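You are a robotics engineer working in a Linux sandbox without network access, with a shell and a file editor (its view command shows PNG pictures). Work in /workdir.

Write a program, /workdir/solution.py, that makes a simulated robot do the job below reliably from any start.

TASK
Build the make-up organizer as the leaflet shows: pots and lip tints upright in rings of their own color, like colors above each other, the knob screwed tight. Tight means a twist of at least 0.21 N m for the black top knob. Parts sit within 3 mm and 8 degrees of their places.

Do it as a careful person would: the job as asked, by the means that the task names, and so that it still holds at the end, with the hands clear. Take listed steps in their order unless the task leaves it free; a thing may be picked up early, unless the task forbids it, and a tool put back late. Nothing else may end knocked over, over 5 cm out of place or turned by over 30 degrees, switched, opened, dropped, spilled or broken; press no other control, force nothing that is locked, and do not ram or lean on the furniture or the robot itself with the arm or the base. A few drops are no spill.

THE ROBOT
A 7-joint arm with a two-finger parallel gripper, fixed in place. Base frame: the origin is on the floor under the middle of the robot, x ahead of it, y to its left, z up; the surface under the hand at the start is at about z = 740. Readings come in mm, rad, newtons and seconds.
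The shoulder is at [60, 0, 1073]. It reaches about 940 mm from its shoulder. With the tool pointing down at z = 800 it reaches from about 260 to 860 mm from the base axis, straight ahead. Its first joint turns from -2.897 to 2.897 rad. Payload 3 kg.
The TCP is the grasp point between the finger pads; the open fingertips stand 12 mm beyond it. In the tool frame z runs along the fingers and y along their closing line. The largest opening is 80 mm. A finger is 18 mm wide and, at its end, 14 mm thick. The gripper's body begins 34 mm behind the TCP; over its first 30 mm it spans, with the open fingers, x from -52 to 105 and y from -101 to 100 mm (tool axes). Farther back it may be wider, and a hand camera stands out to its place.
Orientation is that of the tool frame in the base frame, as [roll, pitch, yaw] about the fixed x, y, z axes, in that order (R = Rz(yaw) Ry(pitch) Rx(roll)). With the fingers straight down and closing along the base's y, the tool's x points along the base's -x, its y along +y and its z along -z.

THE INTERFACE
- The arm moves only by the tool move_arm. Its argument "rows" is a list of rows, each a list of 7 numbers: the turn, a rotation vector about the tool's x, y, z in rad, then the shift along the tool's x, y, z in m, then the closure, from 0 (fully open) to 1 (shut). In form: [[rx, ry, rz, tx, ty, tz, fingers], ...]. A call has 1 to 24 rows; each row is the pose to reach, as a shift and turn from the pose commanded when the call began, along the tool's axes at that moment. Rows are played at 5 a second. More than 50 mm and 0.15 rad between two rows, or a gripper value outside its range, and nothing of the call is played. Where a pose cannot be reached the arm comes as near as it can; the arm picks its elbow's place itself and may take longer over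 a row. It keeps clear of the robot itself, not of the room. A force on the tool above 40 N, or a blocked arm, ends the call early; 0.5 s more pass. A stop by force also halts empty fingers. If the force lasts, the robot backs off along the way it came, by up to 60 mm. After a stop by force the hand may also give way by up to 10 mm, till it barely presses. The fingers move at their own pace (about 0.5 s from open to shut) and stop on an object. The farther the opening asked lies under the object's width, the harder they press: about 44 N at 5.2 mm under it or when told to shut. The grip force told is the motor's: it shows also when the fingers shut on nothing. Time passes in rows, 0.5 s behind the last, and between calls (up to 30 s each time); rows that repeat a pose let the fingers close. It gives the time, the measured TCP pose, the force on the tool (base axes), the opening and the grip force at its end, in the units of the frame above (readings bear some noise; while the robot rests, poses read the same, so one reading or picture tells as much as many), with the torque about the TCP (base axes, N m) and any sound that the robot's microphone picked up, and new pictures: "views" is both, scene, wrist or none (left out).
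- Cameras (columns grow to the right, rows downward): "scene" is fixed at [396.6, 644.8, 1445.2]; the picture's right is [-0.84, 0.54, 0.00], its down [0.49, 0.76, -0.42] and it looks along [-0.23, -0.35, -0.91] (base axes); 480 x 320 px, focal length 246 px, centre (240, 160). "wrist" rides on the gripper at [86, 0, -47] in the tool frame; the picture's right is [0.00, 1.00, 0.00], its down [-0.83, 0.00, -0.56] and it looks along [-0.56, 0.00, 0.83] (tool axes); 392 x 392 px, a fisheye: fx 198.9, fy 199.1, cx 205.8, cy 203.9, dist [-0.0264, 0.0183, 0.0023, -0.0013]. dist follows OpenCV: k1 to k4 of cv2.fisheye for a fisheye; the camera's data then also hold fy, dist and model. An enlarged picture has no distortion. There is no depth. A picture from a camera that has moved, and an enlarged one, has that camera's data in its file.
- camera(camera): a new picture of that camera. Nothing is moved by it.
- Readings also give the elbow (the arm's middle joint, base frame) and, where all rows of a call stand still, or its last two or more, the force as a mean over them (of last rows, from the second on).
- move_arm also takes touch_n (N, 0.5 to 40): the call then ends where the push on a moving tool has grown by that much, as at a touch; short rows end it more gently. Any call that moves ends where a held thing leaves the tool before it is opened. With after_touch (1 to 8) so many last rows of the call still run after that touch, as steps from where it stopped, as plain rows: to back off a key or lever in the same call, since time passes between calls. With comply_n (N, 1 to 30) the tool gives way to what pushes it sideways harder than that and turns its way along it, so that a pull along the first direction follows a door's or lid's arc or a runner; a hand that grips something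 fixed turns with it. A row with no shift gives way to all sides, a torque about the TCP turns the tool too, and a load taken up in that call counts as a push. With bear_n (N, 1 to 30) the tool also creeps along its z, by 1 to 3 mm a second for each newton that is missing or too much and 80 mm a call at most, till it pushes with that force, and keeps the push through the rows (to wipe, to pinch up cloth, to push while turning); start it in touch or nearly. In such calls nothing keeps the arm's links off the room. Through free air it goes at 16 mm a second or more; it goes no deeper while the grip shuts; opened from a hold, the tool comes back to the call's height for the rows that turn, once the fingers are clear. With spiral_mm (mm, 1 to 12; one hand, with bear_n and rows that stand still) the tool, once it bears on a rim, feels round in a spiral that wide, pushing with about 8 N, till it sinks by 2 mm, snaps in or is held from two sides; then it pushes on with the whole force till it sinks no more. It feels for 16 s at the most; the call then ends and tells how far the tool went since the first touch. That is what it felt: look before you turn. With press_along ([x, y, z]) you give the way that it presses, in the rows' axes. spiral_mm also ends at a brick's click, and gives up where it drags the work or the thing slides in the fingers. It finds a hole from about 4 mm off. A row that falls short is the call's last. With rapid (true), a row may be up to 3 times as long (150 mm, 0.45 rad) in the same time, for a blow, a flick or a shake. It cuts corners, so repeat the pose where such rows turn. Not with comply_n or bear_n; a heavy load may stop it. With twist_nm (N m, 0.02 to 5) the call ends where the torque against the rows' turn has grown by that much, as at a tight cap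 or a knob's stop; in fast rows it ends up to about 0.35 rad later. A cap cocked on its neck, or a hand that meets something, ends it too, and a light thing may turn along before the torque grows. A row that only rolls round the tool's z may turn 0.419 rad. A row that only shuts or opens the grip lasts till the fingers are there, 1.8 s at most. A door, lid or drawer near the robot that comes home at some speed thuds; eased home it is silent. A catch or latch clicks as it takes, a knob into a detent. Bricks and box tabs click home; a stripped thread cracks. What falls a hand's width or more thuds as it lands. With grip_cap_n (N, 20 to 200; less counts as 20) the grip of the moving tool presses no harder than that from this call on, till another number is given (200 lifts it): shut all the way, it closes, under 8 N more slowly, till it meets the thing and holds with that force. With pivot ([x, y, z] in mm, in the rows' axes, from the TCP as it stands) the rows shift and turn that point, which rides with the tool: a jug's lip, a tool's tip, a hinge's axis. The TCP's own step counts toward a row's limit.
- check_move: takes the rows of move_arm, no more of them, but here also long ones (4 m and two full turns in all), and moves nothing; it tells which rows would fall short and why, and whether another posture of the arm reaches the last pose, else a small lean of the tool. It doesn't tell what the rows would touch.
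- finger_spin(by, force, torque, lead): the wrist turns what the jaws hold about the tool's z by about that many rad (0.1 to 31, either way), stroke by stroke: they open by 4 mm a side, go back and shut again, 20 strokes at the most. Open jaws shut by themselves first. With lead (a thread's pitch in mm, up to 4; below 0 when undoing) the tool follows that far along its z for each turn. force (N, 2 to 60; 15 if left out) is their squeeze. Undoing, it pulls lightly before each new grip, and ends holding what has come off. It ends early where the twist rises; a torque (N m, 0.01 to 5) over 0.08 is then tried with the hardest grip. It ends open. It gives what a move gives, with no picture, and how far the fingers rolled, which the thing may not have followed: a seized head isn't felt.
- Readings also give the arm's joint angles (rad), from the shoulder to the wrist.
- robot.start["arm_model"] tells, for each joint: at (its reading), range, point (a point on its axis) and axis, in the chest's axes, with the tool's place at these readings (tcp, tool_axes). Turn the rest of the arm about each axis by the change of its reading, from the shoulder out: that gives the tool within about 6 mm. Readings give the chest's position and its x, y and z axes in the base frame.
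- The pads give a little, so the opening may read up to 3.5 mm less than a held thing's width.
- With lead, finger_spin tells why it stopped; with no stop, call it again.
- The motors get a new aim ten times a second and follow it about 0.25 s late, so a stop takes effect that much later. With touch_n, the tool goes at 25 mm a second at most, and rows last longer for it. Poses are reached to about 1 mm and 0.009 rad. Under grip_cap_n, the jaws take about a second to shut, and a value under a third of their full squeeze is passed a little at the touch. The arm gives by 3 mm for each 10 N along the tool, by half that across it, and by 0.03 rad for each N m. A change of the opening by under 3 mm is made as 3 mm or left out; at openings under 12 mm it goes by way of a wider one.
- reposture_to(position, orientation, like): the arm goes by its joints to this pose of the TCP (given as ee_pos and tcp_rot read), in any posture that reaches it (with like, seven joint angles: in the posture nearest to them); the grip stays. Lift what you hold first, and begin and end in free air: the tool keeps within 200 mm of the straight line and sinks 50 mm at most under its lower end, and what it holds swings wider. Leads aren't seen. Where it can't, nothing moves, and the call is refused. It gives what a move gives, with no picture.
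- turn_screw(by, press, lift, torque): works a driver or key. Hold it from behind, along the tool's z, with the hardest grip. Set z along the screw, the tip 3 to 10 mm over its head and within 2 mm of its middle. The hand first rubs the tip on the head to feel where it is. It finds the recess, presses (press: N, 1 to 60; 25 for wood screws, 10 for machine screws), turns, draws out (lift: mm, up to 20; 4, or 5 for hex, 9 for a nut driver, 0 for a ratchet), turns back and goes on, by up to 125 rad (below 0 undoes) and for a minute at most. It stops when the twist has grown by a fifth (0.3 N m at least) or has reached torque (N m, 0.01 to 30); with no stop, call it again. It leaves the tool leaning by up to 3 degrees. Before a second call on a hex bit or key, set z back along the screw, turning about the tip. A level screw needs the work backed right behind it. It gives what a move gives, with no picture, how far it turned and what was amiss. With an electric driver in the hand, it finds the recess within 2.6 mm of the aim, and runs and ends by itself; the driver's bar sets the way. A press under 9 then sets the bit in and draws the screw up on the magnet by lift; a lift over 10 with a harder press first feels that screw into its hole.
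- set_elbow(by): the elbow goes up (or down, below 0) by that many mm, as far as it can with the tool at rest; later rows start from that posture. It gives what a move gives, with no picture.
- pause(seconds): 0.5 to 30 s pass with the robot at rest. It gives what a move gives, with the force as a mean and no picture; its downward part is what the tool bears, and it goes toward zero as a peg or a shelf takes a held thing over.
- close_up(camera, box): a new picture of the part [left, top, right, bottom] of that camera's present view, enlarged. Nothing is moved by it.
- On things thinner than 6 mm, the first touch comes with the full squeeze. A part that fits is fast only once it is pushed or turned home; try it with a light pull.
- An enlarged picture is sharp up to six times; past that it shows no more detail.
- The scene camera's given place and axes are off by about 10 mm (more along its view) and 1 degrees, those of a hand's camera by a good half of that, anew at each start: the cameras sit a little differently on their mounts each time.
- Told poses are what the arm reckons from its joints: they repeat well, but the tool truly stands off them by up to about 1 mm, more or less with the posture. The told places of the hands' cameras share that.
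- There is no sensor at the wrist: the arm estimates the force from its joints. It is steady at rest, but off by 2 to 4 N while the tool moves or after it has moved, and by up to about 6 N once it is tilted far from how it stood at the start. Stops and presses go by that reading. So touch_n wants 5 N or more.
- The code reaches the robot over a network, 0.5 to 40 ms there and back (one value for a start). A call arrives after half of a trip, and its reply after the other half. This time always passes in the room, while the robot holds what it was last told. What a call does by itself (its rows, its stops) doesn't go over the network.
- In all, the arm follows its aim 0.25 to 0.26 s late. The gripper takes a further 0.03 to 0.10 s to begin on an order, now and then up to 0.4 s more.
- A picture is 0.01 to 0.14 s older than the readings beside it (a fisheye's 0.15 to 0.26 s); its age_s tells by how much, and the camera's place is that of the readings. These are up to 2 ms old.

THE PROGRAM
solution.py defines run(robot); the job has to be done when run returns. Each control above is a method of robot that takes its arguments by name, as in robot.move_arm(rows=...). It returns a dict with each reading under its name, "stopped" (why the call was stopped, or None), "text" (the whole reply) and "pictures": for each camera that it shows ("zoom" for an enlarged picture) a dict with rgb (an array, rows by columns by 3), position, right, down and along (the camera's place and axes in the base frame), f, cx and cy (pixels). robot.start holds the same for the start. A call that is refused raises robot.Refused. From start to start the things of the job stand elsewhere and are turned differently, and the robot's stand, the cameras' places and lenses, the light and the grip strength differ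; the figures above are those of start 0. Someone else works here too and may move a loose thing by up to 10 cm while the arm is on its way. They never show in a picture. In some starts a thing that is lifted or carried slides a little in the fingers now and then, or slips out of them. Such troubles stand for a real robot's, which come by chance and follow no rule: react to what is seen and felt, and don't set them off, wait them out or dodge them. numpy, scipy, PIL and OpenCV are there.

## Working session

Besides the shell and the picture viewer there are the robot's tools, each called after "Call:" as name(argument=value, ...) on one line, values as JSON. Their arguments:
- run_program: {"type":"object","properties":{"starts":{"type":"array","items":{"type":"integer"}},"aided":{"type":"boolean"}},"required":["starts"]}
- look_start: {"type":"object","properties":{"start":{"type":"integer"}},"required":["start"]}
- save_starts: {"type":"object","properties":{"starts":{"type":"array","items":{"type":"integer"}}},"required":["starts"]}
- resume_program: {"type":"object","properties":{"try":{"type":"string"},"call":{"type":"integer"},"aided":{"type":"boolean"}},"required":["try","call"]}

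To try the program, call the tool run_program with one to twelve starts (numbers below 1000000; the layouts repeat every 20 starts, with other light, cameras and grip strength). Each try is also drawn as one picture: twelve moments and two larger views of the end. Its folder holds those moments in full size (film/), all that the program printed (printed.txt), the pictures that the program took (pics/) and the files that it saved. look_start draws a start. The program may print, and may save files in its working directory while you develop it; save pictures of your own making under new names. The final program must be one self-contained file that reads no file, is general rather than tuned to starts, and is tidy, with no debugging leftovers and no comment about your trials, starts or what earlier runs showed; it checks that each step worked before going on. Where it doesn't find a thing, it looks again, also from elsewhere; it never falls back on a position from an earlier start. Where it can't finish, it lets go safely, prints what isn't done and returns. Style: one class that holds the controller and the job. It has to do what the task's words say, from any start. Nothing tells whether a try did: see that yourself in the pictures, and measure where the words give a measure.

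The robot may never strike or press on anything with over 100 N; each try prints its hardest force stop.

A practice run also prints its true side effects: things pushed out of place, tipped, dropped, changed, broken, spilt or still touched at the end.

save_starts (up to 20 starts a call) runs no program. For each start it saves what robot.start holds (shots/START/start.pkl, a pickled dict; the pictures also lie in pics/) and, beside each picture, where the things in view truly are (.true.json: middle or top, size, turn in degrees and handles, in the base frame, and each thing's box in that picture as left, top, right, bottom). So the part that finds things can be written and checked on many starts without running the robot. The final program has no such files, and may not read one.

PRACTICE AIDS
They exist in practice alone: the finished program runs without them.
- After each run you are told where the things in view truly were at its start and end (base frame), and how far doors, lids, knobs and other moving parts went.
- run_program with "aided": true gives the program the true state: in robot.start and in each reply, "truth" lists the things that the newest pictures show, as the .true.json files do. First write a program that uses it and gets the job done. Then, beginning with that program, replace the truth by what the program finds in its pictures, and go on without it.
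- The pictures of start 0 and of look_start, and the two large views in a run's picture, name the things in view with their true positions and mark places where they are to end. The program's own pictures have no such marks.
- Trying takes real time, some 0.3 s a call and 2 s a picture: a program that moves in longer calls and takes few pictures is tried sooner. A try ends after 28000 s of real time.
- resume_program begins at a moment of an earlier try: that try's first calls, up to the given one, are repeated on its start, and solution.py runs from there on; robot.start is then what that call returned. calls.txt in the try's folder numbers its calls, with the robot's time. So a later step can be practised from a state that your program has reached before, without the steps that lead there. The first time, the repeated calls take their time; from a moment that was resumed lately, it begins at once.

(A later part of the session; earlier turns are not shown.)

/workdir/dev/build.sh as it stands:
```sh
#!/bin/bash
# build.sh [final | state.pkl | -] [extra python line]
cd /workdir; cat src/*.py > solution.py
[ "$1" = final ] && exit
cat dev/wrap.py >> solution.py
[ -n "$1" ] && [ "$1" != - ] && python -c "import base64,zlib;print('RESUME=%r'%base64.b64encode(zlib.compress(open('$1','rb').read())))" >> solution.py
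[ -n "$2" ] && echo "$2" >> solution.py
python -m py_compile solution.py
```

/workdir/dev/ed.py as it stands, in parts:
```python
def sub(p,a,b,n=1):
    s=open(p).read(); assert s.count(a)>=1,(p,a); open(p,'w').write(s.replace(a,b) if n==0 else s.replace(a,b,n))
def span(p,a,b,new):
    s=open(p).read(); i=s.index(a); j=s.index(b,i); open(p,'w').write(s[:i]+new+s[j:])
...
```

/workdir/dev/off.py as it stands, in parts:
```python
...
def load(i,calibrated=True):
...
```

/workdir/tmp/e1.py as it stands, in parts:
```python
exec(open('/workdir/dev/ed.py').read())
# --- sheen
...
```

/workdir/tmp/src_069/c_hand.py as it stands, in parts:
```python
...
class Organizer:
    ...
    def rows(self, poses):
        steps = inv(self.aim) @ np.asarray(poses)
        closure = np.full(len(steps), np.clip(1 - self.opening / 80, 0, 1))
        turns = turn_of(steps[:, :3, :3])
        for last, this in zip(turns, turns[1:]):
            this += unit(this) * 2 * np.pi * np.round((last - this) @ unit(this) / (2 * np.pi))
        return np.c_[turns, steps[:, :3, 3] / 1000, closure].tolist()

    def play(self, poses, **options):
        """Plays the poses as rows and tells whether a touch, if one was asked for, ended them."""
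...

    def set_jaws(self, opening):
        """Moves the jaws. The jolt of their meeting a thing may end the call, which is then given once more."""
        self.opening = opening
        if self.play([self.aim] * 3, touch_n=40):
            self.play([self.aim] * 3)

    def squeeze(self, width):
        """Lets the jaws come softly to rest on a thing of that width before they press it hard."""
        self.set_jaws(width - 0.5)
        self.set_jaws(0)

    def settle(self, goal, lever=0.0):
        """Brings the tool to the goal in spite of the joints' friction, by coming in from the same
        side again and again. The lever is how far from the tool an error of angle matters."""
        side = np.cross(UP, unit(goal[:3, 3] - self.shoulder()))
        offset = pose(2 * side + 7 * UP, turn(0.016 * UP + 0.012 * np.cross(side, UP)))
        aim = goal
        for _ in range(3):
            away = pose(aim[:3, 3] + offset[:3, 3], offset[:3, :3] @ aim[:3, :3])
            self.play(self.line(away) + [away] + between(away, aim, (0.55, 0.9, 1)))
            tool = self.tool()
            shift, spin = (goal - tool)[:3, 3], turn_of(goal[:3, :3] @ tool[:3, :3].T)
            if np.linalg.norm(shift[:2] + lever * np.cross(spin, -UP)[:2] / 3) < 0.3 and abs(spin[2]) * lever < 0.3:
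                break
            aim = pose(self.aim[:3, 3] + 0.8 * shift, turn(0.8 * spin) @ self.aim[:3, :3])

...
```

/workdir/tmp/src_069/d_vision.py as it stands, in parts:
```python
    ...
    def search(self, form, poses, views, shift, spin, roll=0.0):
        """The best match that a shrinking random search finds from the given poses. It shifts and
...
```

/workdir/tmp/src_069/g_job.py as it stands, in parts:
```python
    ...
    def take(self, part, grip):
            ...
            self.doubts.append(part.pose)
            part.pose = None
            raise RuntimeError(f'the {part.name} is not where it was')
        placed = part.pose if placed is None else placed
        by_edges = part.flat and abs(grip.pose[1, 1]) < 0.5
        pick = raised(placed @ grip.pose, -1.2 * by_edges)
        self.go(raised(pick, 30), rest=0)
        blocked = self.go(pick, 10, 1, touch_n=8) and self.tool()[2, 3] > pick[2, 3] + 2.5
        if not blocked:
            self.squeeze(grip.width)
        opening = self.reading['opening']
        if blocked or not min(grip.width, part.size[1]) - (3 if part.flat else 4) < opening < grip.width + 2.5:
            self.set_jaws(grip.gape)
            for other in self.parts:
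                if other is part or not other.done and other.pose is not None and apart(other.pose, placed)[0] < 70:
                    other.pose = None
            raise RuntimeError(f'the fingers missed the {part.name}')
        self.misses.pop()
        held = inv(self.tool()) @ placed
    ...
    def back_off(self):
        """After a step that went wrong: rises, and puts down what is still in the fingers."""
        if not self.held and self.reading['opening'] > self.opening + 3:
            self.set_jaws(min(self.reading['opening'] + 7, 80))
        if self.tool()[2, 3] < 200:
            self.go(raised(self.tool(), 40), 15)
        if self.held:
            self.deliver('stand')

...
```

View /workdir/runs/069_start315/film.png

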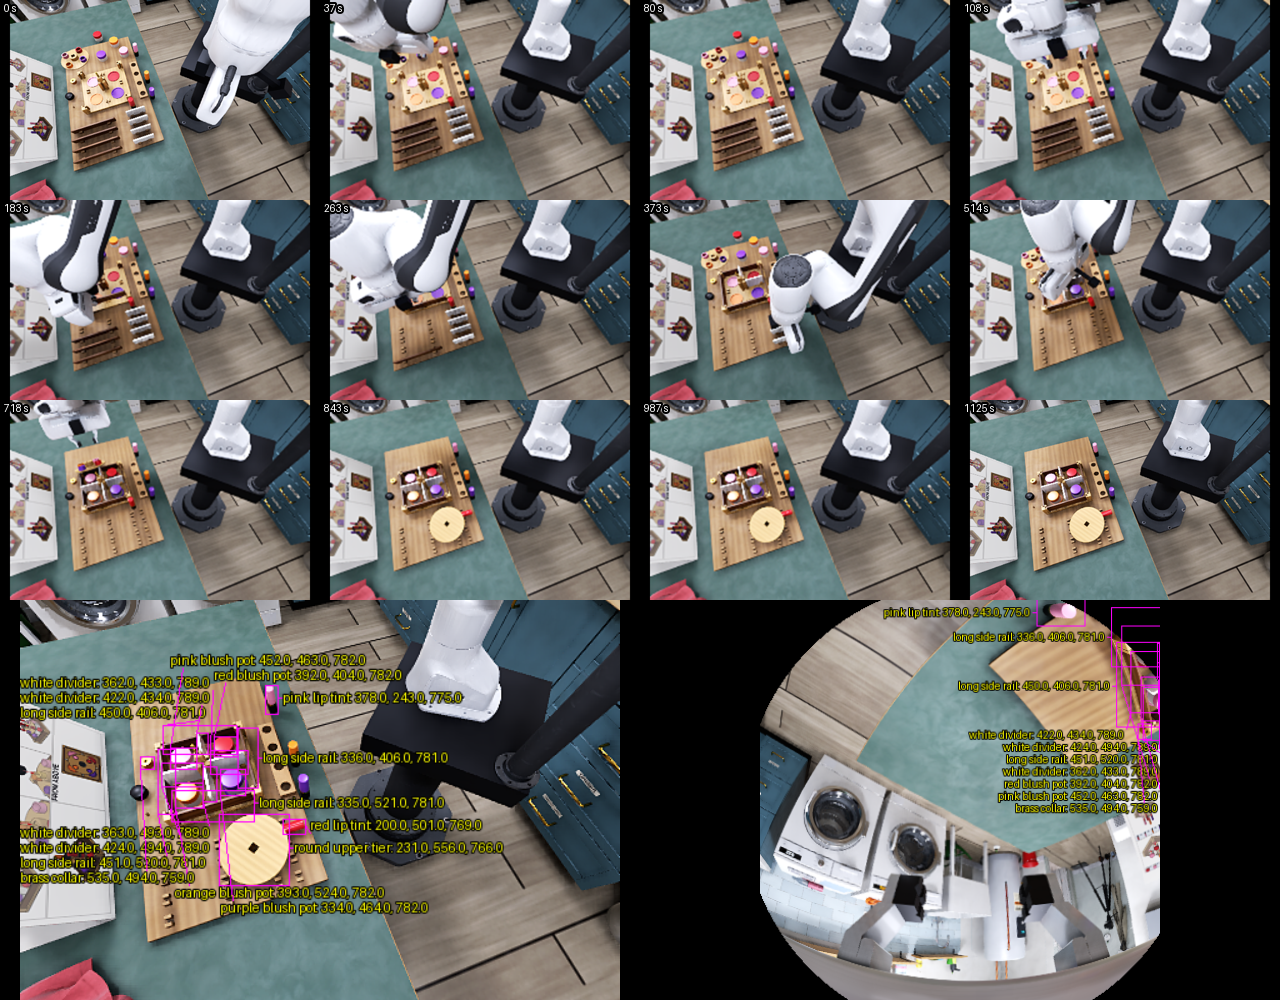

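View /workdir/runs/069_start312/film.png

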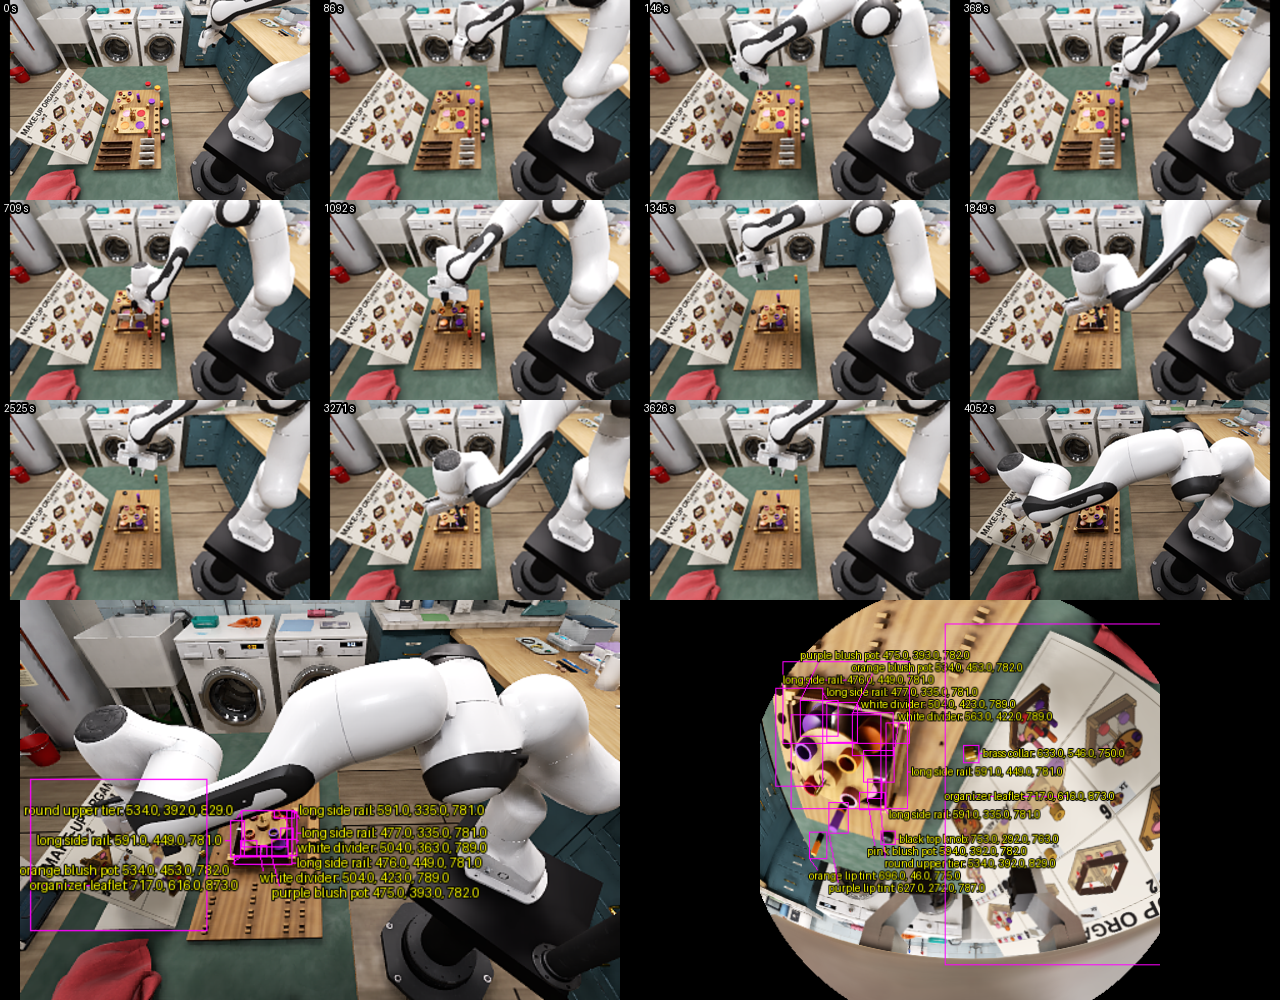

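View /workdir/runs/069_start310/film.png

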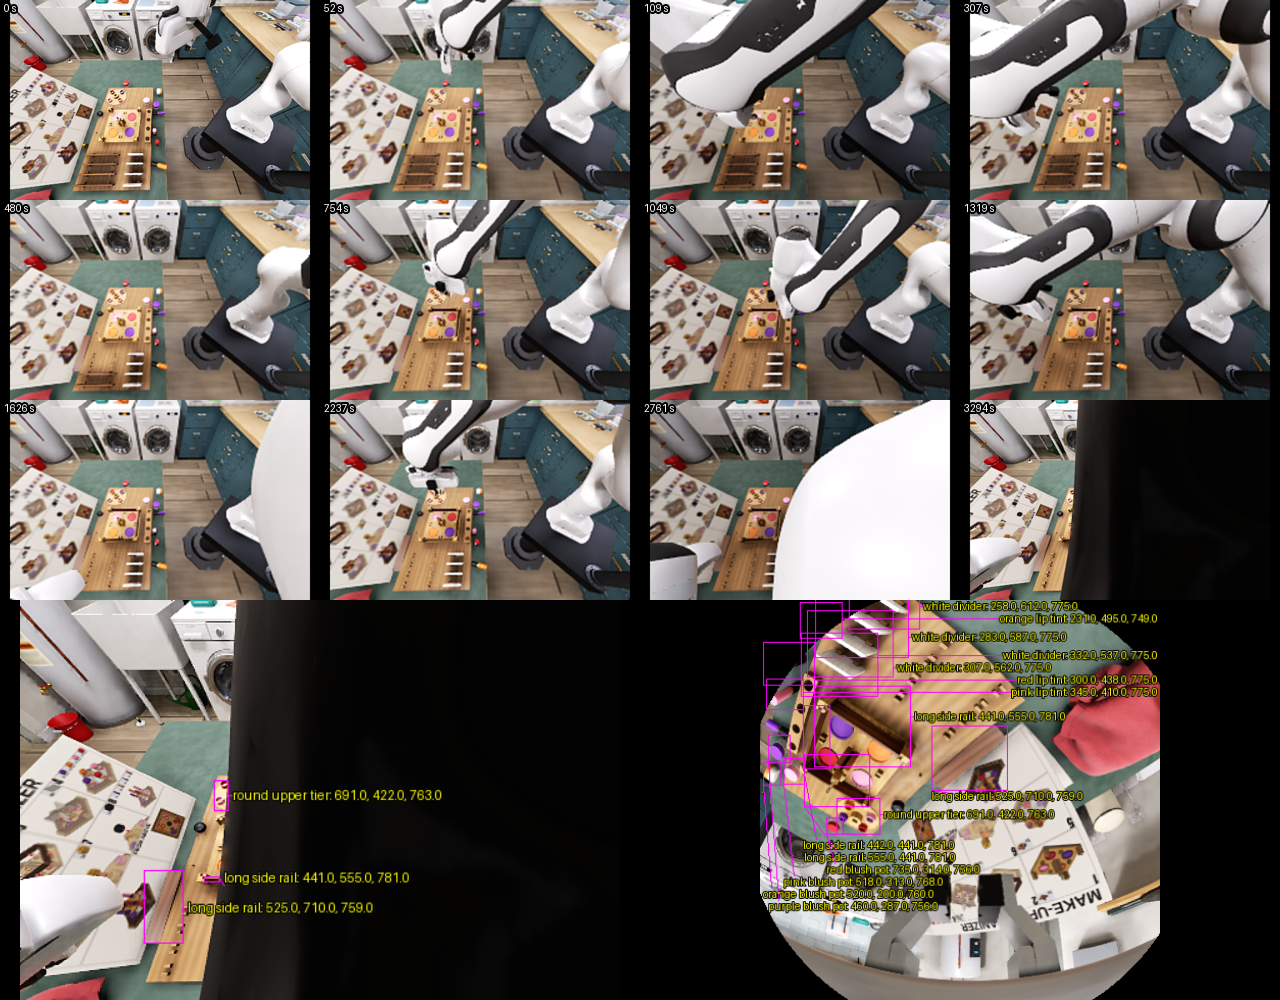

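```bash
cd /workdir; python - <<'EOF'
import glob,re
for f in sorted(glob.glob('runs/0[2-6]*/log.txt')):
    s=int(re.search(r'start(\d+)',f)[1])
    if s%20 in (10,12,4,3,11) and int(f[5:8])>=27:
        L=open(f).read().splitlines()
        print(f,s%20,[l.split(' ',2)[-1].strip() for l in L if 'leaflet' in l])
        for l in [l for l in L if 'collar' in l and ('locate' in l or 'PLAN' in l or 'DRAG' in l)][:3]: print('      ',l[:125])
EOF
```

```text
runs/028_start12/log.txt 12 ['80 t130 leaflet 190 0.01']
        112 t264 locate brass collar 0.46 [167.1  30.2  -1.1] ax[-1.    0.04 -0.  ] yaw-92.3  24.9s
        123 t308 locate brass collar 0.63 [166.8  31.2  -1.1] ax[-1.   -0.03 -0.  ] yaw-88.4  TRUE[-0.7 -1.5 -1.1] tilt 90/90 3.4s
        123 t308 PLAN brass collar stand none 0.2s
runs/028_start3/log.txt 3 ['84 t141 leaflet 196 0.01']
        105 t232 locate brass collar 0.42 [173.7   9.5  -1.2] ax[ 1.   -0.05  0.  ] yaw87.1  30.1s
        116 t279 locate brass collar 0.69 [173.9  10.2  -1. ] ax[-1.    0.04 -0.  ] yaw-92.1  TRUE[-0.4 -0.7 -1. ] tilt 90/90 2.2s
        116 t279 PLAN brass collar stand none 0.2s
runs/031_start130/log.txt 10 ['86 t140 leaflet 196 0.05']
        123 t280 locate brass collar 0.54 [174.  103.   -1.1] ax[1.   0.01 0.  ] yaw90.3  21.4s
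        135 t327 locate brass collar 0.85 [174.  103.2  -1.2] ax[1.   0.01 0.  ] yaw90.6  TRUE[ 1.1 -0.7  0.6] tilt 90/90 1.9s
        135 t327 PLAN brass collar stand none 0.2s
runs/034_start144/log.txt 4 ['94 t169 leaflet 216 0.07']
         94 t169 locate brass collar 0.8 [153.1  22.    7.4] ax[-0. -0. -1.] yaw135.0  7.8s
        395 t723 PLAN brass collar place risk 8.6 w22 at [ 0. -0. 10.] lean 0.00 head 150 2.3s
runs/034_start151/log.txt 11 ['84 t136 leaflet 205 -0.03']
         84 t136 locate brass collar 0.52 [172.8  68.1  -1.1] ax[1.   0.01 0.  ] yaw90.8  22.8s
         95 t181 locate brass collar 0.77 [172.9  67.9  -1.3] ax[-1.   -0.01 -0.  ] yaw-89.5  TRUE[0.  0.7 0.7] tilt 90/90 1.8s
         95 t181 PLAN brass collar stand none 0.2s
runs/035_start163/log.txt 3 ['85 t141 leaflet 194 0.03']
         96 t189 locate brass collar 0.48 [173.5   9.3  -1.2] ax[-1.    0.04 -0.  ] yaw87.6  27.3s
        107 t236 locate brass collar 0.66 [173.6   9.3  -1.3] ax[-1.    0.03 -0.  ] yaw88.5  TRUE[-0.4 -0.5  0.6] tilt 90/90 1.4s
        107 t236 PLAN brass collar stand none 0.2s
runs/036_start163/log.txt 3 []
runs/038_start163/log.txt 3 []
        736 t1451 PLAN brass collar place risk 8.6 w22 at [ 0. -0. 10.] lean 0.00 head 90 2.7s
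runs/045_start230/log.txt 10 ['86 t143 leaflet 197 0.05']
         97 t189 locate brass collar 0.58 [174.  103.1  -1.1] ax[1.   0.01 0.  ] yaw90.8  21.4s
         97 t189 PLAN brass collar stand none 0.1s
         97 t189 PLAN brass collar lie none 0.3s
runs/045_start231/log.txt 11 ['82 t130 leaflet 204 -0.02']
         93 t176 locate brass collar 0.46 [172.7  68.1  -1.2] ax[1.   0.02 0.  ] yaw90.9  27.9s
        105 t224 locate brass collar 0.77 [172.5  67.9  -1.6] ax[-1.   -0.01 -0.  ] yaw-89.5  TRUE[-0.1  0.7  0.6] tilt 90/90 1.6s
        105 t224 PLAN brass collar stand none 0.1s
runs/046_start232/log.txt 12 ['84 t138 leaflet 192 0.01']
         84 t138 locate brass collar 0.43 [166.9  31.   -1.1] ax[-1.   -0.04  0.  ] yaw-87.5  25.3s
         95 t183 locate brass collar 0.67 [166.8  31.   -1.1] ax[1.   0.05 0.  ] yaw93.1  TRUE[-0.2  0.6  1. ] tilt 90/90 1.4s
         95 t183 PLAN brass collar stand none 0.1s
runs/047_start232/log.txt 12 []
runs/048_start244/log.txt 4 ['85 t139 leaflet 217 0.07']
         85 t139 locate brass collar 0.78 [153.2  22.1   7.4] ax[-0. -0. -1.] yaw-138.1  10.9s
        498 t926 PLAN brass collar place risk 8.6 w22 at [ 0.  0. 10.] lean -0.00 head 150 1.8s
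runs/054_start304/log.txt 4 ['89 t158 leaflet 168 0.01']
        112 t246 locate brass collar 0.84 [153.   22.    7.2] ax[-0.  0. -1.] yaw90.1  4.7s
runs/062_start1024/log.txt 4 ['97 t175 leaflet 216 0.07']
        108 t220 locate brass collar 0.79 [152.9  22.1   7.3] ax[-0. -0. -1.] yaw-82.2  5.2s
        412 t758 PLAN brass collar place risk 8.6 w22 at [ 0. -0. 10.] lean 0.00 head 150 1.3s
runs/064_start1023/log.txt 3 ['85 t139 leaflet 196 0.02']
        120 t285 locate brass collar 0.65 [173.7   9.4  -1.1] ax[ 1.   -0.04 -0.  ] yaw87.7  7.0s
        120 t285 PLAN brass collar stand none 0.1s
        121 t285 PLAN brass collar lie risk 6.3 w22 at [-0. -0.  8.] lean -0.13 head -2 0.8s
runs/064_start1024/log.txt 4 ['97 t175 leaflet 216 0.07']
        108 t220 locate brass collar 0.79 [153.   22.1   7.4] ax[-0. -0. -1.] yaw-87.0  7.2s
        411 t768 PLAN brass collar place risk 8.6 w22 at [ 0.  0. 10.] lean -0.00 head 150 1.7s
runs/064_start1044/log.txt 4 ['98 t176 leaflet 215 0.07']
        109 t221 locate brass collar 0.74 [152.7  22.2   7.4] ax[0. 0. 1.] yaw-44.4  7.0s
        394 t802 PLAN brass collar place risk 8.6 w22 at [-0.  0. 10.] lean 0.00 head 150 1.7s
```

```bash
cd /workdir; python - <<'EOF'
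exec(open('/workdir/dev/ed.py').read())
sub(G,"""        if not blocked:
            self.squeeze(grip.width)
""","""        if not blocked:
            self.squeeze(grip.width)
""")
span(C,"    def set_jaws(self, opening):","    def settle(self, goal",'''    def set_jaws(self, opening):
        """Moves the jaws. Their meeting a thing may end the call early, which is then given once more."""
        self.opening = opening
        self.reading = self.robot.move_arm(rows=self.rows([self.aim] * 3), views='none')
        if self.reading['stopped']:
            self.play([self.aim] * 3)

    def squeeze(self, width):
        """Shuts the jaws. On a thin thing they first come softly to rest, as they would strike it with full force."""
        if width < 8:
            self.set_jaws(width - 0.6)
        self.set_jaws(0)

''')
sub(G,"""        if not self.held and self.reading['opening'] > self.opening + 3:
            self.set_jaws(min(self.reading['opening'] + 7, 80))
""","""        if not self.held and self.reading['opening'] > 2:
            self.set_jaws(min(self.reading['opening'] + 4, 80))
""")
EOF
cat dev/ed.py; grep -n -A16 "def set_jaws" src/c_hand.py; for r in 045_start230 046_start232 031_start130 028_start12 064_start1023; do echo == $r; grep -n -m1 "PLAN walnut" runs/$r/log.txt | cut -d: -f1 | { read n; head -$n runs/$r/log.txt | grep -E "collar|drag|took|TROUB" | cut -c1-150; }; done
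```

```text
def sub(p,a,b,n=1):
    s=open(p).read(); assert s.count(a)>=1,(p,a); open(p,'w').write(s.replace(a,b) if n==0 else s.replace(a,b,n))
def span(p,a,b,new):
    s=open(p).read(); i=s.index(a); j=s.index(b,i); open(p,'w').write(s[:i]+new+s[j:])
A,B,C,D,E,F,G=['/workdir/src/'+n+'.py' for n in('a_geom','b_model','c_hand','d_vision','e_find','f_plan','g_job')]; W='/workdir/dev/wrap.py'
141:    def set_jaws(self, opening):
142-        """Moves the jaws. Their meeting a thing may end the call early, which is then given once more."""
143-        self.opening = opening
144-        self.reading = self.robot.move_arm(rows=self.rows([self.aim] * 3), views='none')
145-        if self.reading['stopped']:
146-            self.play([self.aim] * 3)
147-
148-    def squeeze(self, width):
149-        """Shuts the jaws. On a thin thing they first come softly to rest, as they would strike it with full force."""
150-        if width < 8:
151-            self.set_jaws(width - 0.6)
152-        self.set_jaws(0)
153-
154-    def settle(self, goal, lever=0.0):
155-        """Brings the tool to the goal in spite of the joints' friction, by coming in from the same
156-        side again and again. The lever is how far from the tool an error of angle matters."""
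157-        side = np.cross(UP, unit(goal[:3, 3] - self.shoulder()))
== 045_start230
  97 t189 locate brass collar 0.58 [174.  103.1  -1.1] ax[1.   0.01 0.  ] yaw90.8  21.4s
  97 t189 PLAN brass collar stand none 0.1s
  97 t189 PLAN brass collar lie none 0.3s
  97 t189 PLAN brass collar upend none 0.1s
  97 t189 plan_drag None None 3.7s
  97 t189 DRAG brass collar False [174.  103.1  -1.1] ax[1.   0.01 0.  ] yaw90.8
  97 t189 !! TROUBLE RuntimeError('the brass collar cannot be gripped')
 119 t251 locate brass collar 0.69 [173.8 103.2  -1.2] ax[1.   0.01 0.  ] yaw90.3  TRUE[ 1.  -1.6  0.2] tilt 90/90 1.7s
 130 t270 locate brass collar 0.76 [174.2 103.1  -1.4] ax[1.   0.01 0.  ] yaw90.7  TRUE[1.1 1.  0.6] tilt 90/90 1.9s
== 046_start232
  84 t138 locate brass collar 0.43 [166.9  31.   -1.1] ax[-1.   -0.04  0.  ] yaw-87.5  25.3s
  95 t183 locate brass collar 0.67 [166.8  31.   -1.1] ax[1.   0.05 0.  ] yaw93.1  TRUE[-0.2  0.6  1. ] tilt 90/90 1.4s
  95 t183 PLAN brass collar stand none 0.1s
  96 t183 PLAN brass collar lie risk 7.8 w22 at [ 4.  -0.   7.5] lean -0.13 head 3 0.7s
  98 t211 confirm brass collar ok sup 0.81 match 0.54 d [-0.3  0.1 -0. ] -10
 101 t215 took 19.4 
 120 t254 locate brass collar 0.77 [-129.7  404.    -1.7] ax[-0.87 -0.5   0.  ] yaw-60.2  TRUE[ 0.1 -0.2  0.6] tilt 90/90 1.3s
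 120 t254 == delivered brass collar lie False [-129.7  404.    -1.7] ax[-0.87 -0.5   0.  ] yaw-60.2
 121 t254 PLAN brass collar stand risk 8.6 w22 at [-3.9 -0.   9. ] lean -0.25 head 30 0.9s
 124 t262 confirm brass collar ok sup 0.86 match 0.61 d [0.  0.2 0. ] 5
 127 t266 took 19.4 
 146 t299 locate brass collar 0.89 [-129.   404.7   -4.9] ax[ 0. -0.  1.] yaw-2.2  TRUE[ 0.4 -0.1  0.4] tilt 0/0 1.0s
 146 t299 == delivered brass collar stand False [-129.   404.7   -4.9] ax[ 0. -0.  1.] yaw-2.2
== 031_start130
 123 t280 locate brass collar 0.54 [174.  103.   -1.1] ax[1.   0.01 0.  ] yaw90.3  21.4s
 135 t327 locate brass collar 0.85 [174.  103.2  -1.2] ax[1.   0.01 0.  ] yaw90.6  TRUE[ 1.1 -0.7  0.6] tilt 90/90 1.9s
 135 t327 PLAN brass collar stand none 0.2s
 135 t327 PLAN brass collar lie none 0.3s
 135 t327 PLAN brass collar upend none 0.2s
 135 t327 plan_drag None None 1.6s
 135 t327 DRAG brass collar False [174.  103.2  -1.2] ax[1.   0.01 0.  ] yaw90.6
 135 t327 !! TROUBLE RuntimeError('the brass collar cannot be gripped')
 152 t365 locate brass collar 0.64 [173.8 103.2  -1.1] ax[1.   0.01 0.  ] yaw90.4  TRUE[-1.4 -0.6  0.6] tilt 90/90 2.3s
 163 t385 locate brass collar 0.66 [174.2 103.3  -1.2] ax[1.   0.03 0.  ] yaw91.4  TRUE[ 0.2 -1.2  0.3] tilt 90/90 1.6s
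== 028_start12
 112 t264 locate brass collar 0.46 [167.1  30.2  -1.1] ax[-1.    0.04 -0.  ] yaw-92.3  24.9s
 123 t308 locate brass collar 0.63 [166.8  31.2  -1.1] ax[-1.   -0.03 -0.  ] yaw-88.4  TRUE[-0.7 -1.5 -1.1] tilt 90/90 3.4s
 123 t308 PLAN brass collar stand none 0.2s
 124 t308 PLAN brass collar lie risk 8.3 w22 at [ 4.  -0.   7.5] lean -0.13 head 2 1.0s
 127 t339 confirm brass collar ok sup 0.75 match 0.56 d [ 0.2  0.6 -0. ] 18
 130 t343 took 19.6 
 149 t382 locate brass collar 0.7 [-127.   405.7   -0.6] ax[0.86 0.52 0.  ] yaw121.2  TRUE[-0.2  1.8 -1.1] tilt 90/90 2.0s
 149 t382 == delivered brass collar lie False [-127.   405.7   -0.6] ax[0.86 0.52 0.  ] yaw121.2
 150 t382 PLAN brass collar stand risk 7.7 w22 at [-3.9 -0.   9. ] lean -0.25 head 31 1.5s
 152 t391 confirm brass collar ok sup 0.82 match 0.66 d [1.4 0.3 0. ] -24
 155 t395 took 19.6 
 174 t429 locate brass collar 0.74 [-127.2  404.    -4.4] ax[-0.  0.  1.] yaw29.6  TRUE[-2.1  0.3 -1.4] tilt 0/0 2.7s
 174 t429 == delivered brass collar stand False [-127.2  404.    -4.4] ax[-0.  0.  1.] yaw29.6
== 064_start1023
 120 t285 locate brass collar 0.65 [173.7   9.4  -1.1] ax[ 1.   -0.04 -0.  ] yaw87.7  7.0s
 120 t285 PLAN brass collar stand none 0.1s
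 121 t285 PLAN brass collar lie risk 6.3 w22 at [-0. -0.  8.] lean -0.13 head -2 0.8s
 123 t301 confirm brass collar ok sup 0.79 match 0.40 d [-0.3  0.2 -0. ] 1
 126 t305 took 19.4 
 143 t334 locate brass collar 0.88 [-43.1 359.5  -1.2] ax[-0.86 -0.5  -0.  ] yaw120.2  TRUE[-0.3  0.4  0.8] tilt 90/90 1.3s
 143 t334 == delivered brass collar lie False [-43.1 359.5  -1.2] ax[0.86 0.5  0.  ] yaw120.2
 144 t334 PLAN brass collar stand risk 8.4 w22 at [-3.9  0.   9. ] lean -0.25 head -150 1.5s
 146 t340 confirm brass collar ok sup 0.70 match 0.28 d [-0.2 -0.2  0. ] -5
 149 t345 took 19.4 
 169 t385 locate brass collar 0.82 [-44.6 404.5  -4.4] ax[ 0. -0.  1.] yaw66.2  TRUE[0.3 0.9 0.4] tilt 0/0 1.1s
 169 t385 == delivered brass collar stand False [-44.6 404.5  -4.4] ax[ 0. -0.  1.] yaw66.2
```

```bash
cd /workdir; for r in 045_start230 031_start130; do echo == $r; grep -E "collar|drag|TROUB" runs/$r/log.txt | tail -n +10 | head -14 | cut -c1-150; done; dev/build.sh - "TROUBLES=2; WALL=20000; LIMIT=190"
```

```text
== 045_start230
 412 t766 PLAN brass collar stand none 0.1s
 413 t766 PLAN brass collar lie risk 9.6 w22 at [-3.5  0.   6.1] lean 0.50 head -179 1.1s
 417 t778 confirm brass collar ok sup 0.79 match 0.55 d [-0.4  0.1  0. ] -8
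 440 t823 locate brass collar 0.84 [-130.2 -224.6   10.4] ax[ 0.87 -0.49 -0.  ] yaw60.6  TRUE[1.  1.5 0.2] tilt 90/90 1.6s
 440 t823 == delivered brass collar lie False [-130.2 -224.6   10.4] ax[-0.87  0.49  0.  ] yaw60.6
 441 t823 PLAN brass collar stand risk 8.1 w22 at [-3.9  0.   9. ] lean -0.25 head 151 0.8s
 443 t829 confirm brass collar ok sup 0.85 match 0.68 d [-0.1  0.2  0. ] -8
 469 t884 locate brass collar 0.9 [-131.6 -227.1    7.1] ax[0. 0. 1.] yaw-15.3  TRUE[ 1.3 -0.3 -0.2] tilt 180/0 2.0s
 469 t884 == delivered brass collar stand False [-131.6 -227.1    7.1] ax[0. 0. 1.] yaw-15.3
 471 t884 PLAN brass collar place risk 8.7 w22 at [-0.  0. 10.] lean 0.00 head -90 2.0s
 475 t899 confirm brass collar ok sup 0.89 match 0.82 d [ 0.  -0.2  0. ] 3
 487 t919 confirm brass collar ok sup 0.81 match 0.25 d [0.6 0.4 0. ] 5
 487 t919 == delivered brass collar place True 
== 031_start130
 163 t385 locate brass collar 0.66 [174.2 103.3  -1.2] ax[1.   0.03 0.  ] yaw91.4  TRUE[ 0.2 -1.2  0.3] tilt 90/90 1.6s
 439 t876 PLAN brass collar stand none 0.2s
 440 t876 PLAN brass collar lie risk 10.3 w22 at [-3.5  0.   6.1] lean 0.50 head -179 1.1s
 444 t889 confirm brass collar ok sup 0.80 match 0.67 d [-0.1 -0.   0. ] -17
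 467 t934 locate brass collar 0.84 [-129.8 -224.5   10.7] ax[ 0.87 -0.49 -0.  ] yaw60.5  TRUE[0.2 0.  0.9] tilt 90/90 1.8s
 467 t934 == delivered brass collar lie False [-129.8 -224.5   10.7] ax[-0.87  0.49  0.  ] yaw60.5
 468 t934 PLAN brass collar stand risk 8.5 w22 at [-3.9 -0.   9. ] lean -0.25 head -30 1.3s
 472 t947 confirm brass collar ok sup 0.80 match 0.64 d [-0.7  0.3 -0. ] -15
 494 t986 locate brass collar 0.85 [-128.6 -228.6    7.1] ax[ 0. -0. -1.] yaw5.0  TRUE[-0.5 -0.9  0.5] tilt 0/180 1.4s
 494 t986 == delivered brass collar stand False [-128.6 -228.6    7.1] ax[-0.  0.  1.] yaw5.0
 496 t986 PLAN brass collar place risk 8.7 w22 at [ 0.  0. 10.] lean 0.00 head -90 2.0s
 500 t1000 confirm brass collar ok sup 0.89 match 0.79 d [ 0.2 -0.3  0. ] -3
 516 t1028 confirm brass collar ok sup 0.76 match 0.23 d [0.  0.3 0. ] 0
 516 t1028 == delivered brass collar place True 
```

Call:
run_program(starts=[310,312], aided=true)

```text
start 310: the program ran to its end; ended at 364 s after 191 calls; force stops 0; side effects: mo rail is still touched; picture: runs/070_start310/film.png
truly, at the start (base frame, mm): long side rail middle [368.0, 721.0, 767.0], turned 45.0 degrees; white divider middle [258.0, 612.0, 775.0], turned 45.0 degrees; long side rail middle [392.0, 697.0, 767.0], turned 45.0 degrees; white divider middle [283.0, 587.0, 775.0], turned 45.0 degrees; long side rail middle [417.0, 672.0, 767.0], turned 45.0 degrees; white divider middle [307.0, 562.0, 775.0], turned 45.0 degrees; long side rail middle [442.0, 647.0, 767.0], turned 45.0 degrees; white divider middle [332.0, 537.0, 775.0], turned 45.0 degrees; red blush pot middle [735.0, 314.0, 756.0], turned -96.0 degrees; pink blush pot middle [518.0, 313.0, 768.0], turned -45.0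 degrees; orange blush pot middle [520.0, 200.0, 760.0], turned 132.0 degrees; purple blush pot middle [460.0, 287.0, 756.0], turned -133.0 degrees; round upper tier middle [691.0, 422.0, 763.0], turned 45.0 degrees; brass collar middle [549.0, 695.0, 750.0], turned -45.0 degrees; red lip tint middle [300.0, 438.0, 775.0], turned -11.0 degrees; pink lip tint middle [345.0, 410.0, 775.0], turned 77.0 degrees
truly, at the end (base frame, mm): long side rail middle [368.0, 721.0, 767.0], turned 45.0 degrees; white divider middle [258.0, 612.0, 775.0], turned 45.0 degrees; long side rail middle [442.0, 441.0, 781.0], turned 135.0 degrees; white divider middle [283.0, 587.0, 775.0], turned 45.0 degrees; long side rail middle [556.0, 441.0, 781.0], turned 45.0 degrees; white divider middle [307.0, 562.0, 775.0], turned 45.0 degrees; long side rail middle [441.0, 556.0, 781.0], turned 45.0 degrees; white divider middle [332.0, 537.0, 775.0], turned 45.0 degrees; pink blush pot middle [518.0, 313.0, 768.0], turned -45.0 degrees; purple blush pot middle [460.0, 287.0, 756.0], turned -133.0 degrees; round upper tier middle [691.0, 422.0, 763.0], turned 45.0 degrees; brass collar middle [549.0, 695.0, 750.0], turned -45.0 degrees; red lip tint middle [300.0, 438.0, 775.0], turned -11.0 degrees; pink lip tint middle [345.0, 410.0, 775.0], turned 77.0 degrees; orange lip tint middle [231.0, 495.0, 749.0], turned -58.0 degrees; purple lip tint middle [413.0, 310.0, 750.0], turned -40.0 degrees
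Trying again: the brass collar cannot be gripped.
ABORTED
calls 191 sim 364s wall 390s in calls 279s; missed 0 slid 0 fail 0

start 312: the program ran to its end; ended at 402 s after 191 calls; force stops 0; side effects: mo rail is still touched; picture: runs/070_start312/film.png
truly, at the start (base frame, mm): long side rail middle [403.0, 615.0, 767.0], turned 45.0 degrees; white divider middle [293.0, 506.0, 775.0], turned 45.0 degrees; long side rail middle [428.0, 591.0, 767.0], turned 45.0 degrees; white divider middle [318.0, 481.0, 775.0], turned 45.0 degrees; long side rail middle [452.0, 566.0, 767.0], turned 45.0 degrees; white divider middle [343.0, 456.0, 775.0], turned 45.0 degrees; long side rail middle [477.0, 541.0, 767.0], turned 45.0 degrees; white divider middle [368.0, 431.0, 775.0], turned 45.0 degrees; red blush pot middle [709.0, 117.0, 756.0], turned -170.0 degrees; pink blush pot middle [387.0, 279.0, 756.0], turned 76.0 degrees; orange blush pot middle [618.0, 110.0, 768.0], turned 80.0 degrees; purple blush pot middle [551.0, 228.0, 768.0], turned 119.0 degrees; round upper tier middle [726.0, 316.0, 763.0], turned 45.0 degrees; brass collar middle [630.0, 533.0, 750.0], turned 138.0 degrees; red lip tint middle [380.0, 405.0, 787.0], turned -91.0 degrees; pink lip tint middle [324.0, 365.0, 775.0], turned -105.0 degrees
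truly, at the end (base frame, mm): long side rail middle [403.0, 615.0, 767.0], turned 45.0 degrees; white divider middle [293.0, 506.0, 775.0], turned 45.0 degrees; long side rail middle [428.0, 591.0, 767.0], turned 45.0 degrees; white divider middle [318.0, 481.0, 775.0], turned 45.0 degrees; long side rail middle [452.0, 566.0, 767.0], turned 45.0 degrees; white divider middle [343.0, 456.0, 775.0], turned 45.0 degrees; long side rail middle [476.0, 449.0, 816.0], turned 45.0 degrees; white divider middle [368.0, 431.0, 775.0], turned 45.0 degrees; pink blush pot middle [387.0, 279.0, 756.0], turned 76.0 degrees; purple blush pot middle [551.0, 228.0, 768.0], turned 119.0 degrees; round upper tier middle [726.0, 316.0, 763.0], turned 45.0 degrees; red lip tint middle [380.0, 405.0, 787.0], turned -91.0 degrees; pink lip tint middle [324.0, 365.0, 775.0], turned -105.0 degrees; orange lip tint middle [484.0, 208.0, 775.0], turned -103.0 degrees; purple lip tint middle [627.0, 272.0, 787.0], turned 48.0 degrees; black top knob middle [669.0, 441.0, 763.0], turned 163.0 degrees
ABORTED
calls 191 sim 402s wall 410s in calls 290s; missed 0 slid 0 fail 0
```

```bash
cd /workdir; for r in 070_start310 070_start312; do echo == $r; grep -E "leaflet|collar|drag|TROUB|took" runs/$r/log.txt | head -30 | cut -c1-150; done
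```

```text
== 070_start310
  86 t140 leaflet 196 0.04
  97 t183 locate brass collar 0.59 [174.5 103.2  -1.2] ax[1. 0. 0.] yaw90.1  15.9s
  97 t183 PLAN brass collar stand none 0.0s
  97 t183 PLAN brass collar lie none 0.2s
  97 t183 PLAN brass collar upend none 0.0s
  97 t183 plan_drag None None None 2.9s
  97 t183 DRAG brass collar False [174.5 103.2  -1.2] ax[1. 0. 0.] yaw90.1
  97 t183 !! TROUBLE RuntimeError('the brass collar cannot be gripped') 
 120 t246 locate brass collar 0.65 [174.2 103.2  -1.2] ax[1. 0. 0.] yaw90.2  TRUE[-0.5 -0.3  0.3] tilt 90/90 1.3s
 131 t265 locate brass collar 0.81 [174.  103.3  -1.3] ax[-1.   -0.01 -0.  ] yaw-89.5  TRUE[ 0.5 -0.6  0.2] tilt 90/90 1.2s
 141 t284 took 4.4 
 161 t314 took 4.4 
 183 t348 took 4.4 
== 070_start312
  91 t154 leaflet 192 -0.01
 113 t242 locate brass collar 0.51 [166.7  31.   -1.2] ax[ 1.    0.04 -0.  ] yaw92.5  18.3s
 124 t279 locate brass collar 0.71 [166.7  31.1  -1.3] ax[1.   0.06 0.  ] yaw93.3  TRUE[-0.  -0.1  0.8] tilt 90/90 1.2s
 124 t279 PLAN brass collar stand none 0.1s
 125 t279 PLAN brass collar lie risk 7.9 w22 at [4.  0.  7.5] lean -0.13 head 3 0.6s
 127 t285 confirm brass collar ok sup 0.78 match 0.53 d [-0.2  0.1 -0. ] -11
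 130 t289 took 19.4 
 149 t328 locate brass collar 0.79 [-130.   405.6   -1.8] ax[0.86 0.5  0.  ] yaw120.2  TRUE[0.4 0.3 0.6] tilt 90/90 1.2s
 149 t328 == delivered brass collar lie False [-130.   405.6   -1.8] ax[0.86 0.5  0.  ] yaw120.2
 150 t328 PLAN brass collar stand risk 8.2 w22 at [-3.9 -0.   9. ] lean -0.25 head 30 0.7s
 153 t336 confirm brass collar ok sup 0.88 match 0.70 d [-0.5 -0.4 -0. ] -6
 156 t340 took 19.4 
 175 t374 locate brass collar 0.92 [-125.5  403.1   -5. ] ax[ 0. -0.  1.] yaw-2.2  TRUE[-0.   0.7  0.5] tilt 0/0 1.3s
 175 t374 == delivered brass collar stand False [-125.5  403.1   -5. ] ax[ 0. -0.  1.] yaw-2.2
 185 t393 took 4.1 
```

```bash
cd /workdir; cat dev/off.py | head -50; python - <<'EOF'
import glob,json,numpy as np,re
fs=sorted(glob.glob('runs/069_start312/pics/*_zoom.json'),key=lambda f:int(re.search(r'(\d+)_zoom',f)[1]))
print(json.load(open(fs[0])))
calls=[l.split() for l in open('runs/069_start312/calls.txt') if 'close_up' in l]
print(len(fs),len(calls))
out=[]
for f,c in zip(fs,calls):
    j=json.load(open(f)); d=np.array([630,533,750])-j['position']; z=d@j['along']
    u=j['cx']+j['f']*(d@j['right'])/z; v=j['cy']+j['f']*(d@j['down'])/z
    if abs(u/j['cx']-1)<.5 and abs(v/j['cy']-1)<.5 and int(c[0])<800: out.append(f"{f.split('/')[-1][:-10]}:c{c[0]}:t{float(c[1]):.0f}:r{j['cx']/j['f']*z:.0f}")
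print(' '.join(out))
print([(c[0],c[1]) for c in calls[:60]])
EOF
```

```text
import pickle,sys,glob,time
sys.path.insert(0,'/workdir')
exec(''.join(open(f).read() for f in sorted(glob.glob('/workdir/src/*.py'))))
np.set_printoptions(precision=2,suppress=True,linewidth=170)
def load(i,calibrated=True):
    S,st,B=pickle.load(open(f'/workdir/data/s{i}.pkl','rb')); o=Organizer(Record(start=st)); P={}
    for p in S:
        if p['box'] is None: continue
        q=o.develop(p); q.tool=p['T']; q.opening=80; q.rgb=p['rgb']; P[p['name']]=q
    o.set_site(B); o.fixtures=BOARD_SOLIDS+BASE_SOLIDS
    if calibrated:
        o.quality=o.calibrate([P[n] for n in('a_0','b_0','c_0','d_0')])
    return o,P,st,B
def draw(o,p,items,solids=(),sc=2,reach=1.5,rgb=None):
    im=cv2.resize((p.rgb if rgb is None else rgb)[:,:,::-1],None,fx=sc,fy=sc,interpolation=cv2.INTER_CUBIC); E=inv(o.eye(p))
    for form,T in items:
        e=o.measure(p,form,T,reach,solids)
        for X,col in((e.points,(0,255,0)),(e.points+e.across*e.miss[:,None],(255,255,0))):
            c=carry(E,X); u=(c[:,:2]/c[:,2:]*p.focal+p.centre)*sc
            for a,b in u.astype(int): cv2.circle(im,(a,b),1 if col[0]==0 else 0,col,-1)
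    return im
def mont(ims,cols,out='/workdir/tmp/a.png'):
    ims=list(ims)
    while len(ims)%cols: ims.append(ims[0]*0)
    cv2.imwrite(out,np.vstack([np.hstack(ims[k:k+cols]) for k in range(0,len(ims),cols)]))
def revive(p):
    rgb=p.rgb.astype(np.float32)/255
    p.lab=cv2.GaussianBlur(cv2.cvtColor(rgb,cv2.COLOR_RGB2Lab),(0,0),0.7); p.hsv=cv2.cvtColor(cv2.GaussianBlur(rgb,(0,0),0.9),cv2.COLOR_RGB2HSV); return p
def blank(site,mount):
    o=Organizer(Record(start=pickle.load(open('/workdir/data/s0.pkl','rb'))[1])); o.set_site(site); o.mount=mount; o.fixtures=BOARD_SOLIDS+BASE_SOLIDS; return o
def part_of(o,name): return [p for p in o.parts if p.name==name][0]
def unpack(f):
    d=pickle.load(open(f,'rb')); st=d['state'] if 'state' in d else d; o=Organizer(Record(start=st['start']))
    for k in('site','mount','aim','opening','fixtures','reading','grip'): setattr(o,k,st[k])
    o.leaflet=st.get('leaflet') or o.fixtures[-22:]; o.base=st.get('base',np.eye(4)); o.fixtures=BOARD_SOLIDS+slid(BASE_SOLIDS,o.base)
    o.board=st['board'] if 'board' in st else old_board(f)
    for p,q in zip(o.parts,st['parts']): vars(p).update(q)
    o.held=o.parts[st['held'][0]] if st['held'] else None
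    for p in d.get('pictures',[]): p.rgb=cv2.imdecode(p.jpg,1); revive(p)
    return o,d.get('pictures'),d
def outline(o,p,items,sc=1.3,text=''):
    im=cv2.resize(p.rgb[:,:,::-1],None,fx=sc,fy=sc,interpolation=cv2.INTER_CUBIC); E=inv(o.eye(p)); p=o.views([p],[])[0]
    for form,T,col,solids in items:
        if T is None: continue
        e=o.measure(p,form,T,8,solids); c=carry(E,e.points); u=(c[:,:2]/c[:,2:]*p.focal+p.centre)*sc
        for a,b in u.astype(int): cv2.circle(im,(a,b),1,col,-1)
    cv2.putText(im,text,(3,14),0,.5,(0,255,255)); return im
_boards={}
def old_board(f):
    import os; r=os.path.dirname(f)
{'position': [430.9, 386.8, 1070.1], 'right': [-0.0641, 0.9979, 0.0035], 'down': [0.9548, 0.0603, 0.2912], 'along': [0.2903, 0.0219, -0.9566], 'f': 344.1, 'cx': 199.0, 'cy': 196.8, 'age_s': 0.187}
521 521
101:c83:t141:r210 106:c87:t148:r205 111:c91:t154:r193 565:c516:t1000:r204 569:c520:t1008:r205 573:c524:t1014:r199 608:c558:t1080:r124 765:c709:t1431:r195
[('5', '8.0'), ('9', '14.8'), ('12', '19.5'), ('15', '24.1'), ('20', '33.3'), ('24', '39.5'), ('27', '43.1'), ('34', '57.3'), ('38', '63.8'), ('45', '81.5'), ('48', '85.5'), ('54', '95.5'), ('58', '101.9'), ('61', '106.1'), ('65', '113.1'), ('69', '119.0'), ('72', '123.1'), ('76', '129.0'), ('80', '136.6'), ('83', '141.1'), ('87', '148.0'), ('91', '154.0'), ('94', '182.1'), ('98', '188.1'), ('102', '193.4'), ('105', '226.3'), ('109', '231.7'), ('112', '236.3'), ('115', '262.9'), ('119', '268.9'), ('123', '275.1'), ('126', '300.3'), ('130', '307.7'), ('133', '312.3'), ('146', '344.3'), ('150', '350.1'), ('153', '354.8'), ('157', '361.5'), ('161', '367.6'), ('165', '375.0'), ('171', '388.6'), ('178', '398.2'), ('183', '406.5'), ('189', '414.4'), ('197', '428.2'), ('202', '436.7'), ('210', '453.3'), ('218', '466.9'),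 ('223', '475.8'), ('230', '487.9'), ('238', '500.9'), ('243', '509.4'), ('249', '521.0'), ('259', '540.0'), ('267', '553.6'), ('274', '562.9'), ('283', '580.2'), ('288', '590.2'), ('294', '603.3'), ('302', '615.5')]
```

```bash
cd /workdir; cat > dev/pics.py <<'EOF'
# python dev/pics.py RUN call_from call_to [size] : montage of the close-ups of an unaided try
import glob,json,numpy as np,re,sys,cv2
run=sys.argv[1]; sz=int(sys.argv[2]); ranges=[tuple(map(int,a.split('-'))) for a in sys.argv[3:]]
fs=sorted(glob.glob(f'/workdir/runs/{run}/pics/*_zoom.png'),key=lambda f:int(re.search(r'(\d+)_zoom',f)[1]))
calls=[l.split() for l in open(f'/workdir/runs/{run}/calls.txt') if 'close_up' in l]
ims=[]
for f,c in zip(fs,calls):
    if any(r[0]<=int(c[0])<=r[-1] for r in ranges):
        im=cv2.resize(cv2.imread(f),(sz,sz),interpolation=cv2.INTER_AREA); cv2.putText(im,f'{c[0]} t{float(c[1]):.0f}',(3,14),0,.5,(0,255,255),1); ims.append(im)
cols=max(1,1300//sz)
while len(ims)%cols: ims.append(ims[0]*0)
cv2.imwrite('/workdir/tmp/a.png',np.vstack([np.hstack(ims[k:k+cols]) for k in range(0,len(ims),cols)]))
EOF
python dev/pics.py 069_start312 185 94-166 527-600
```

```text
(no output)
```

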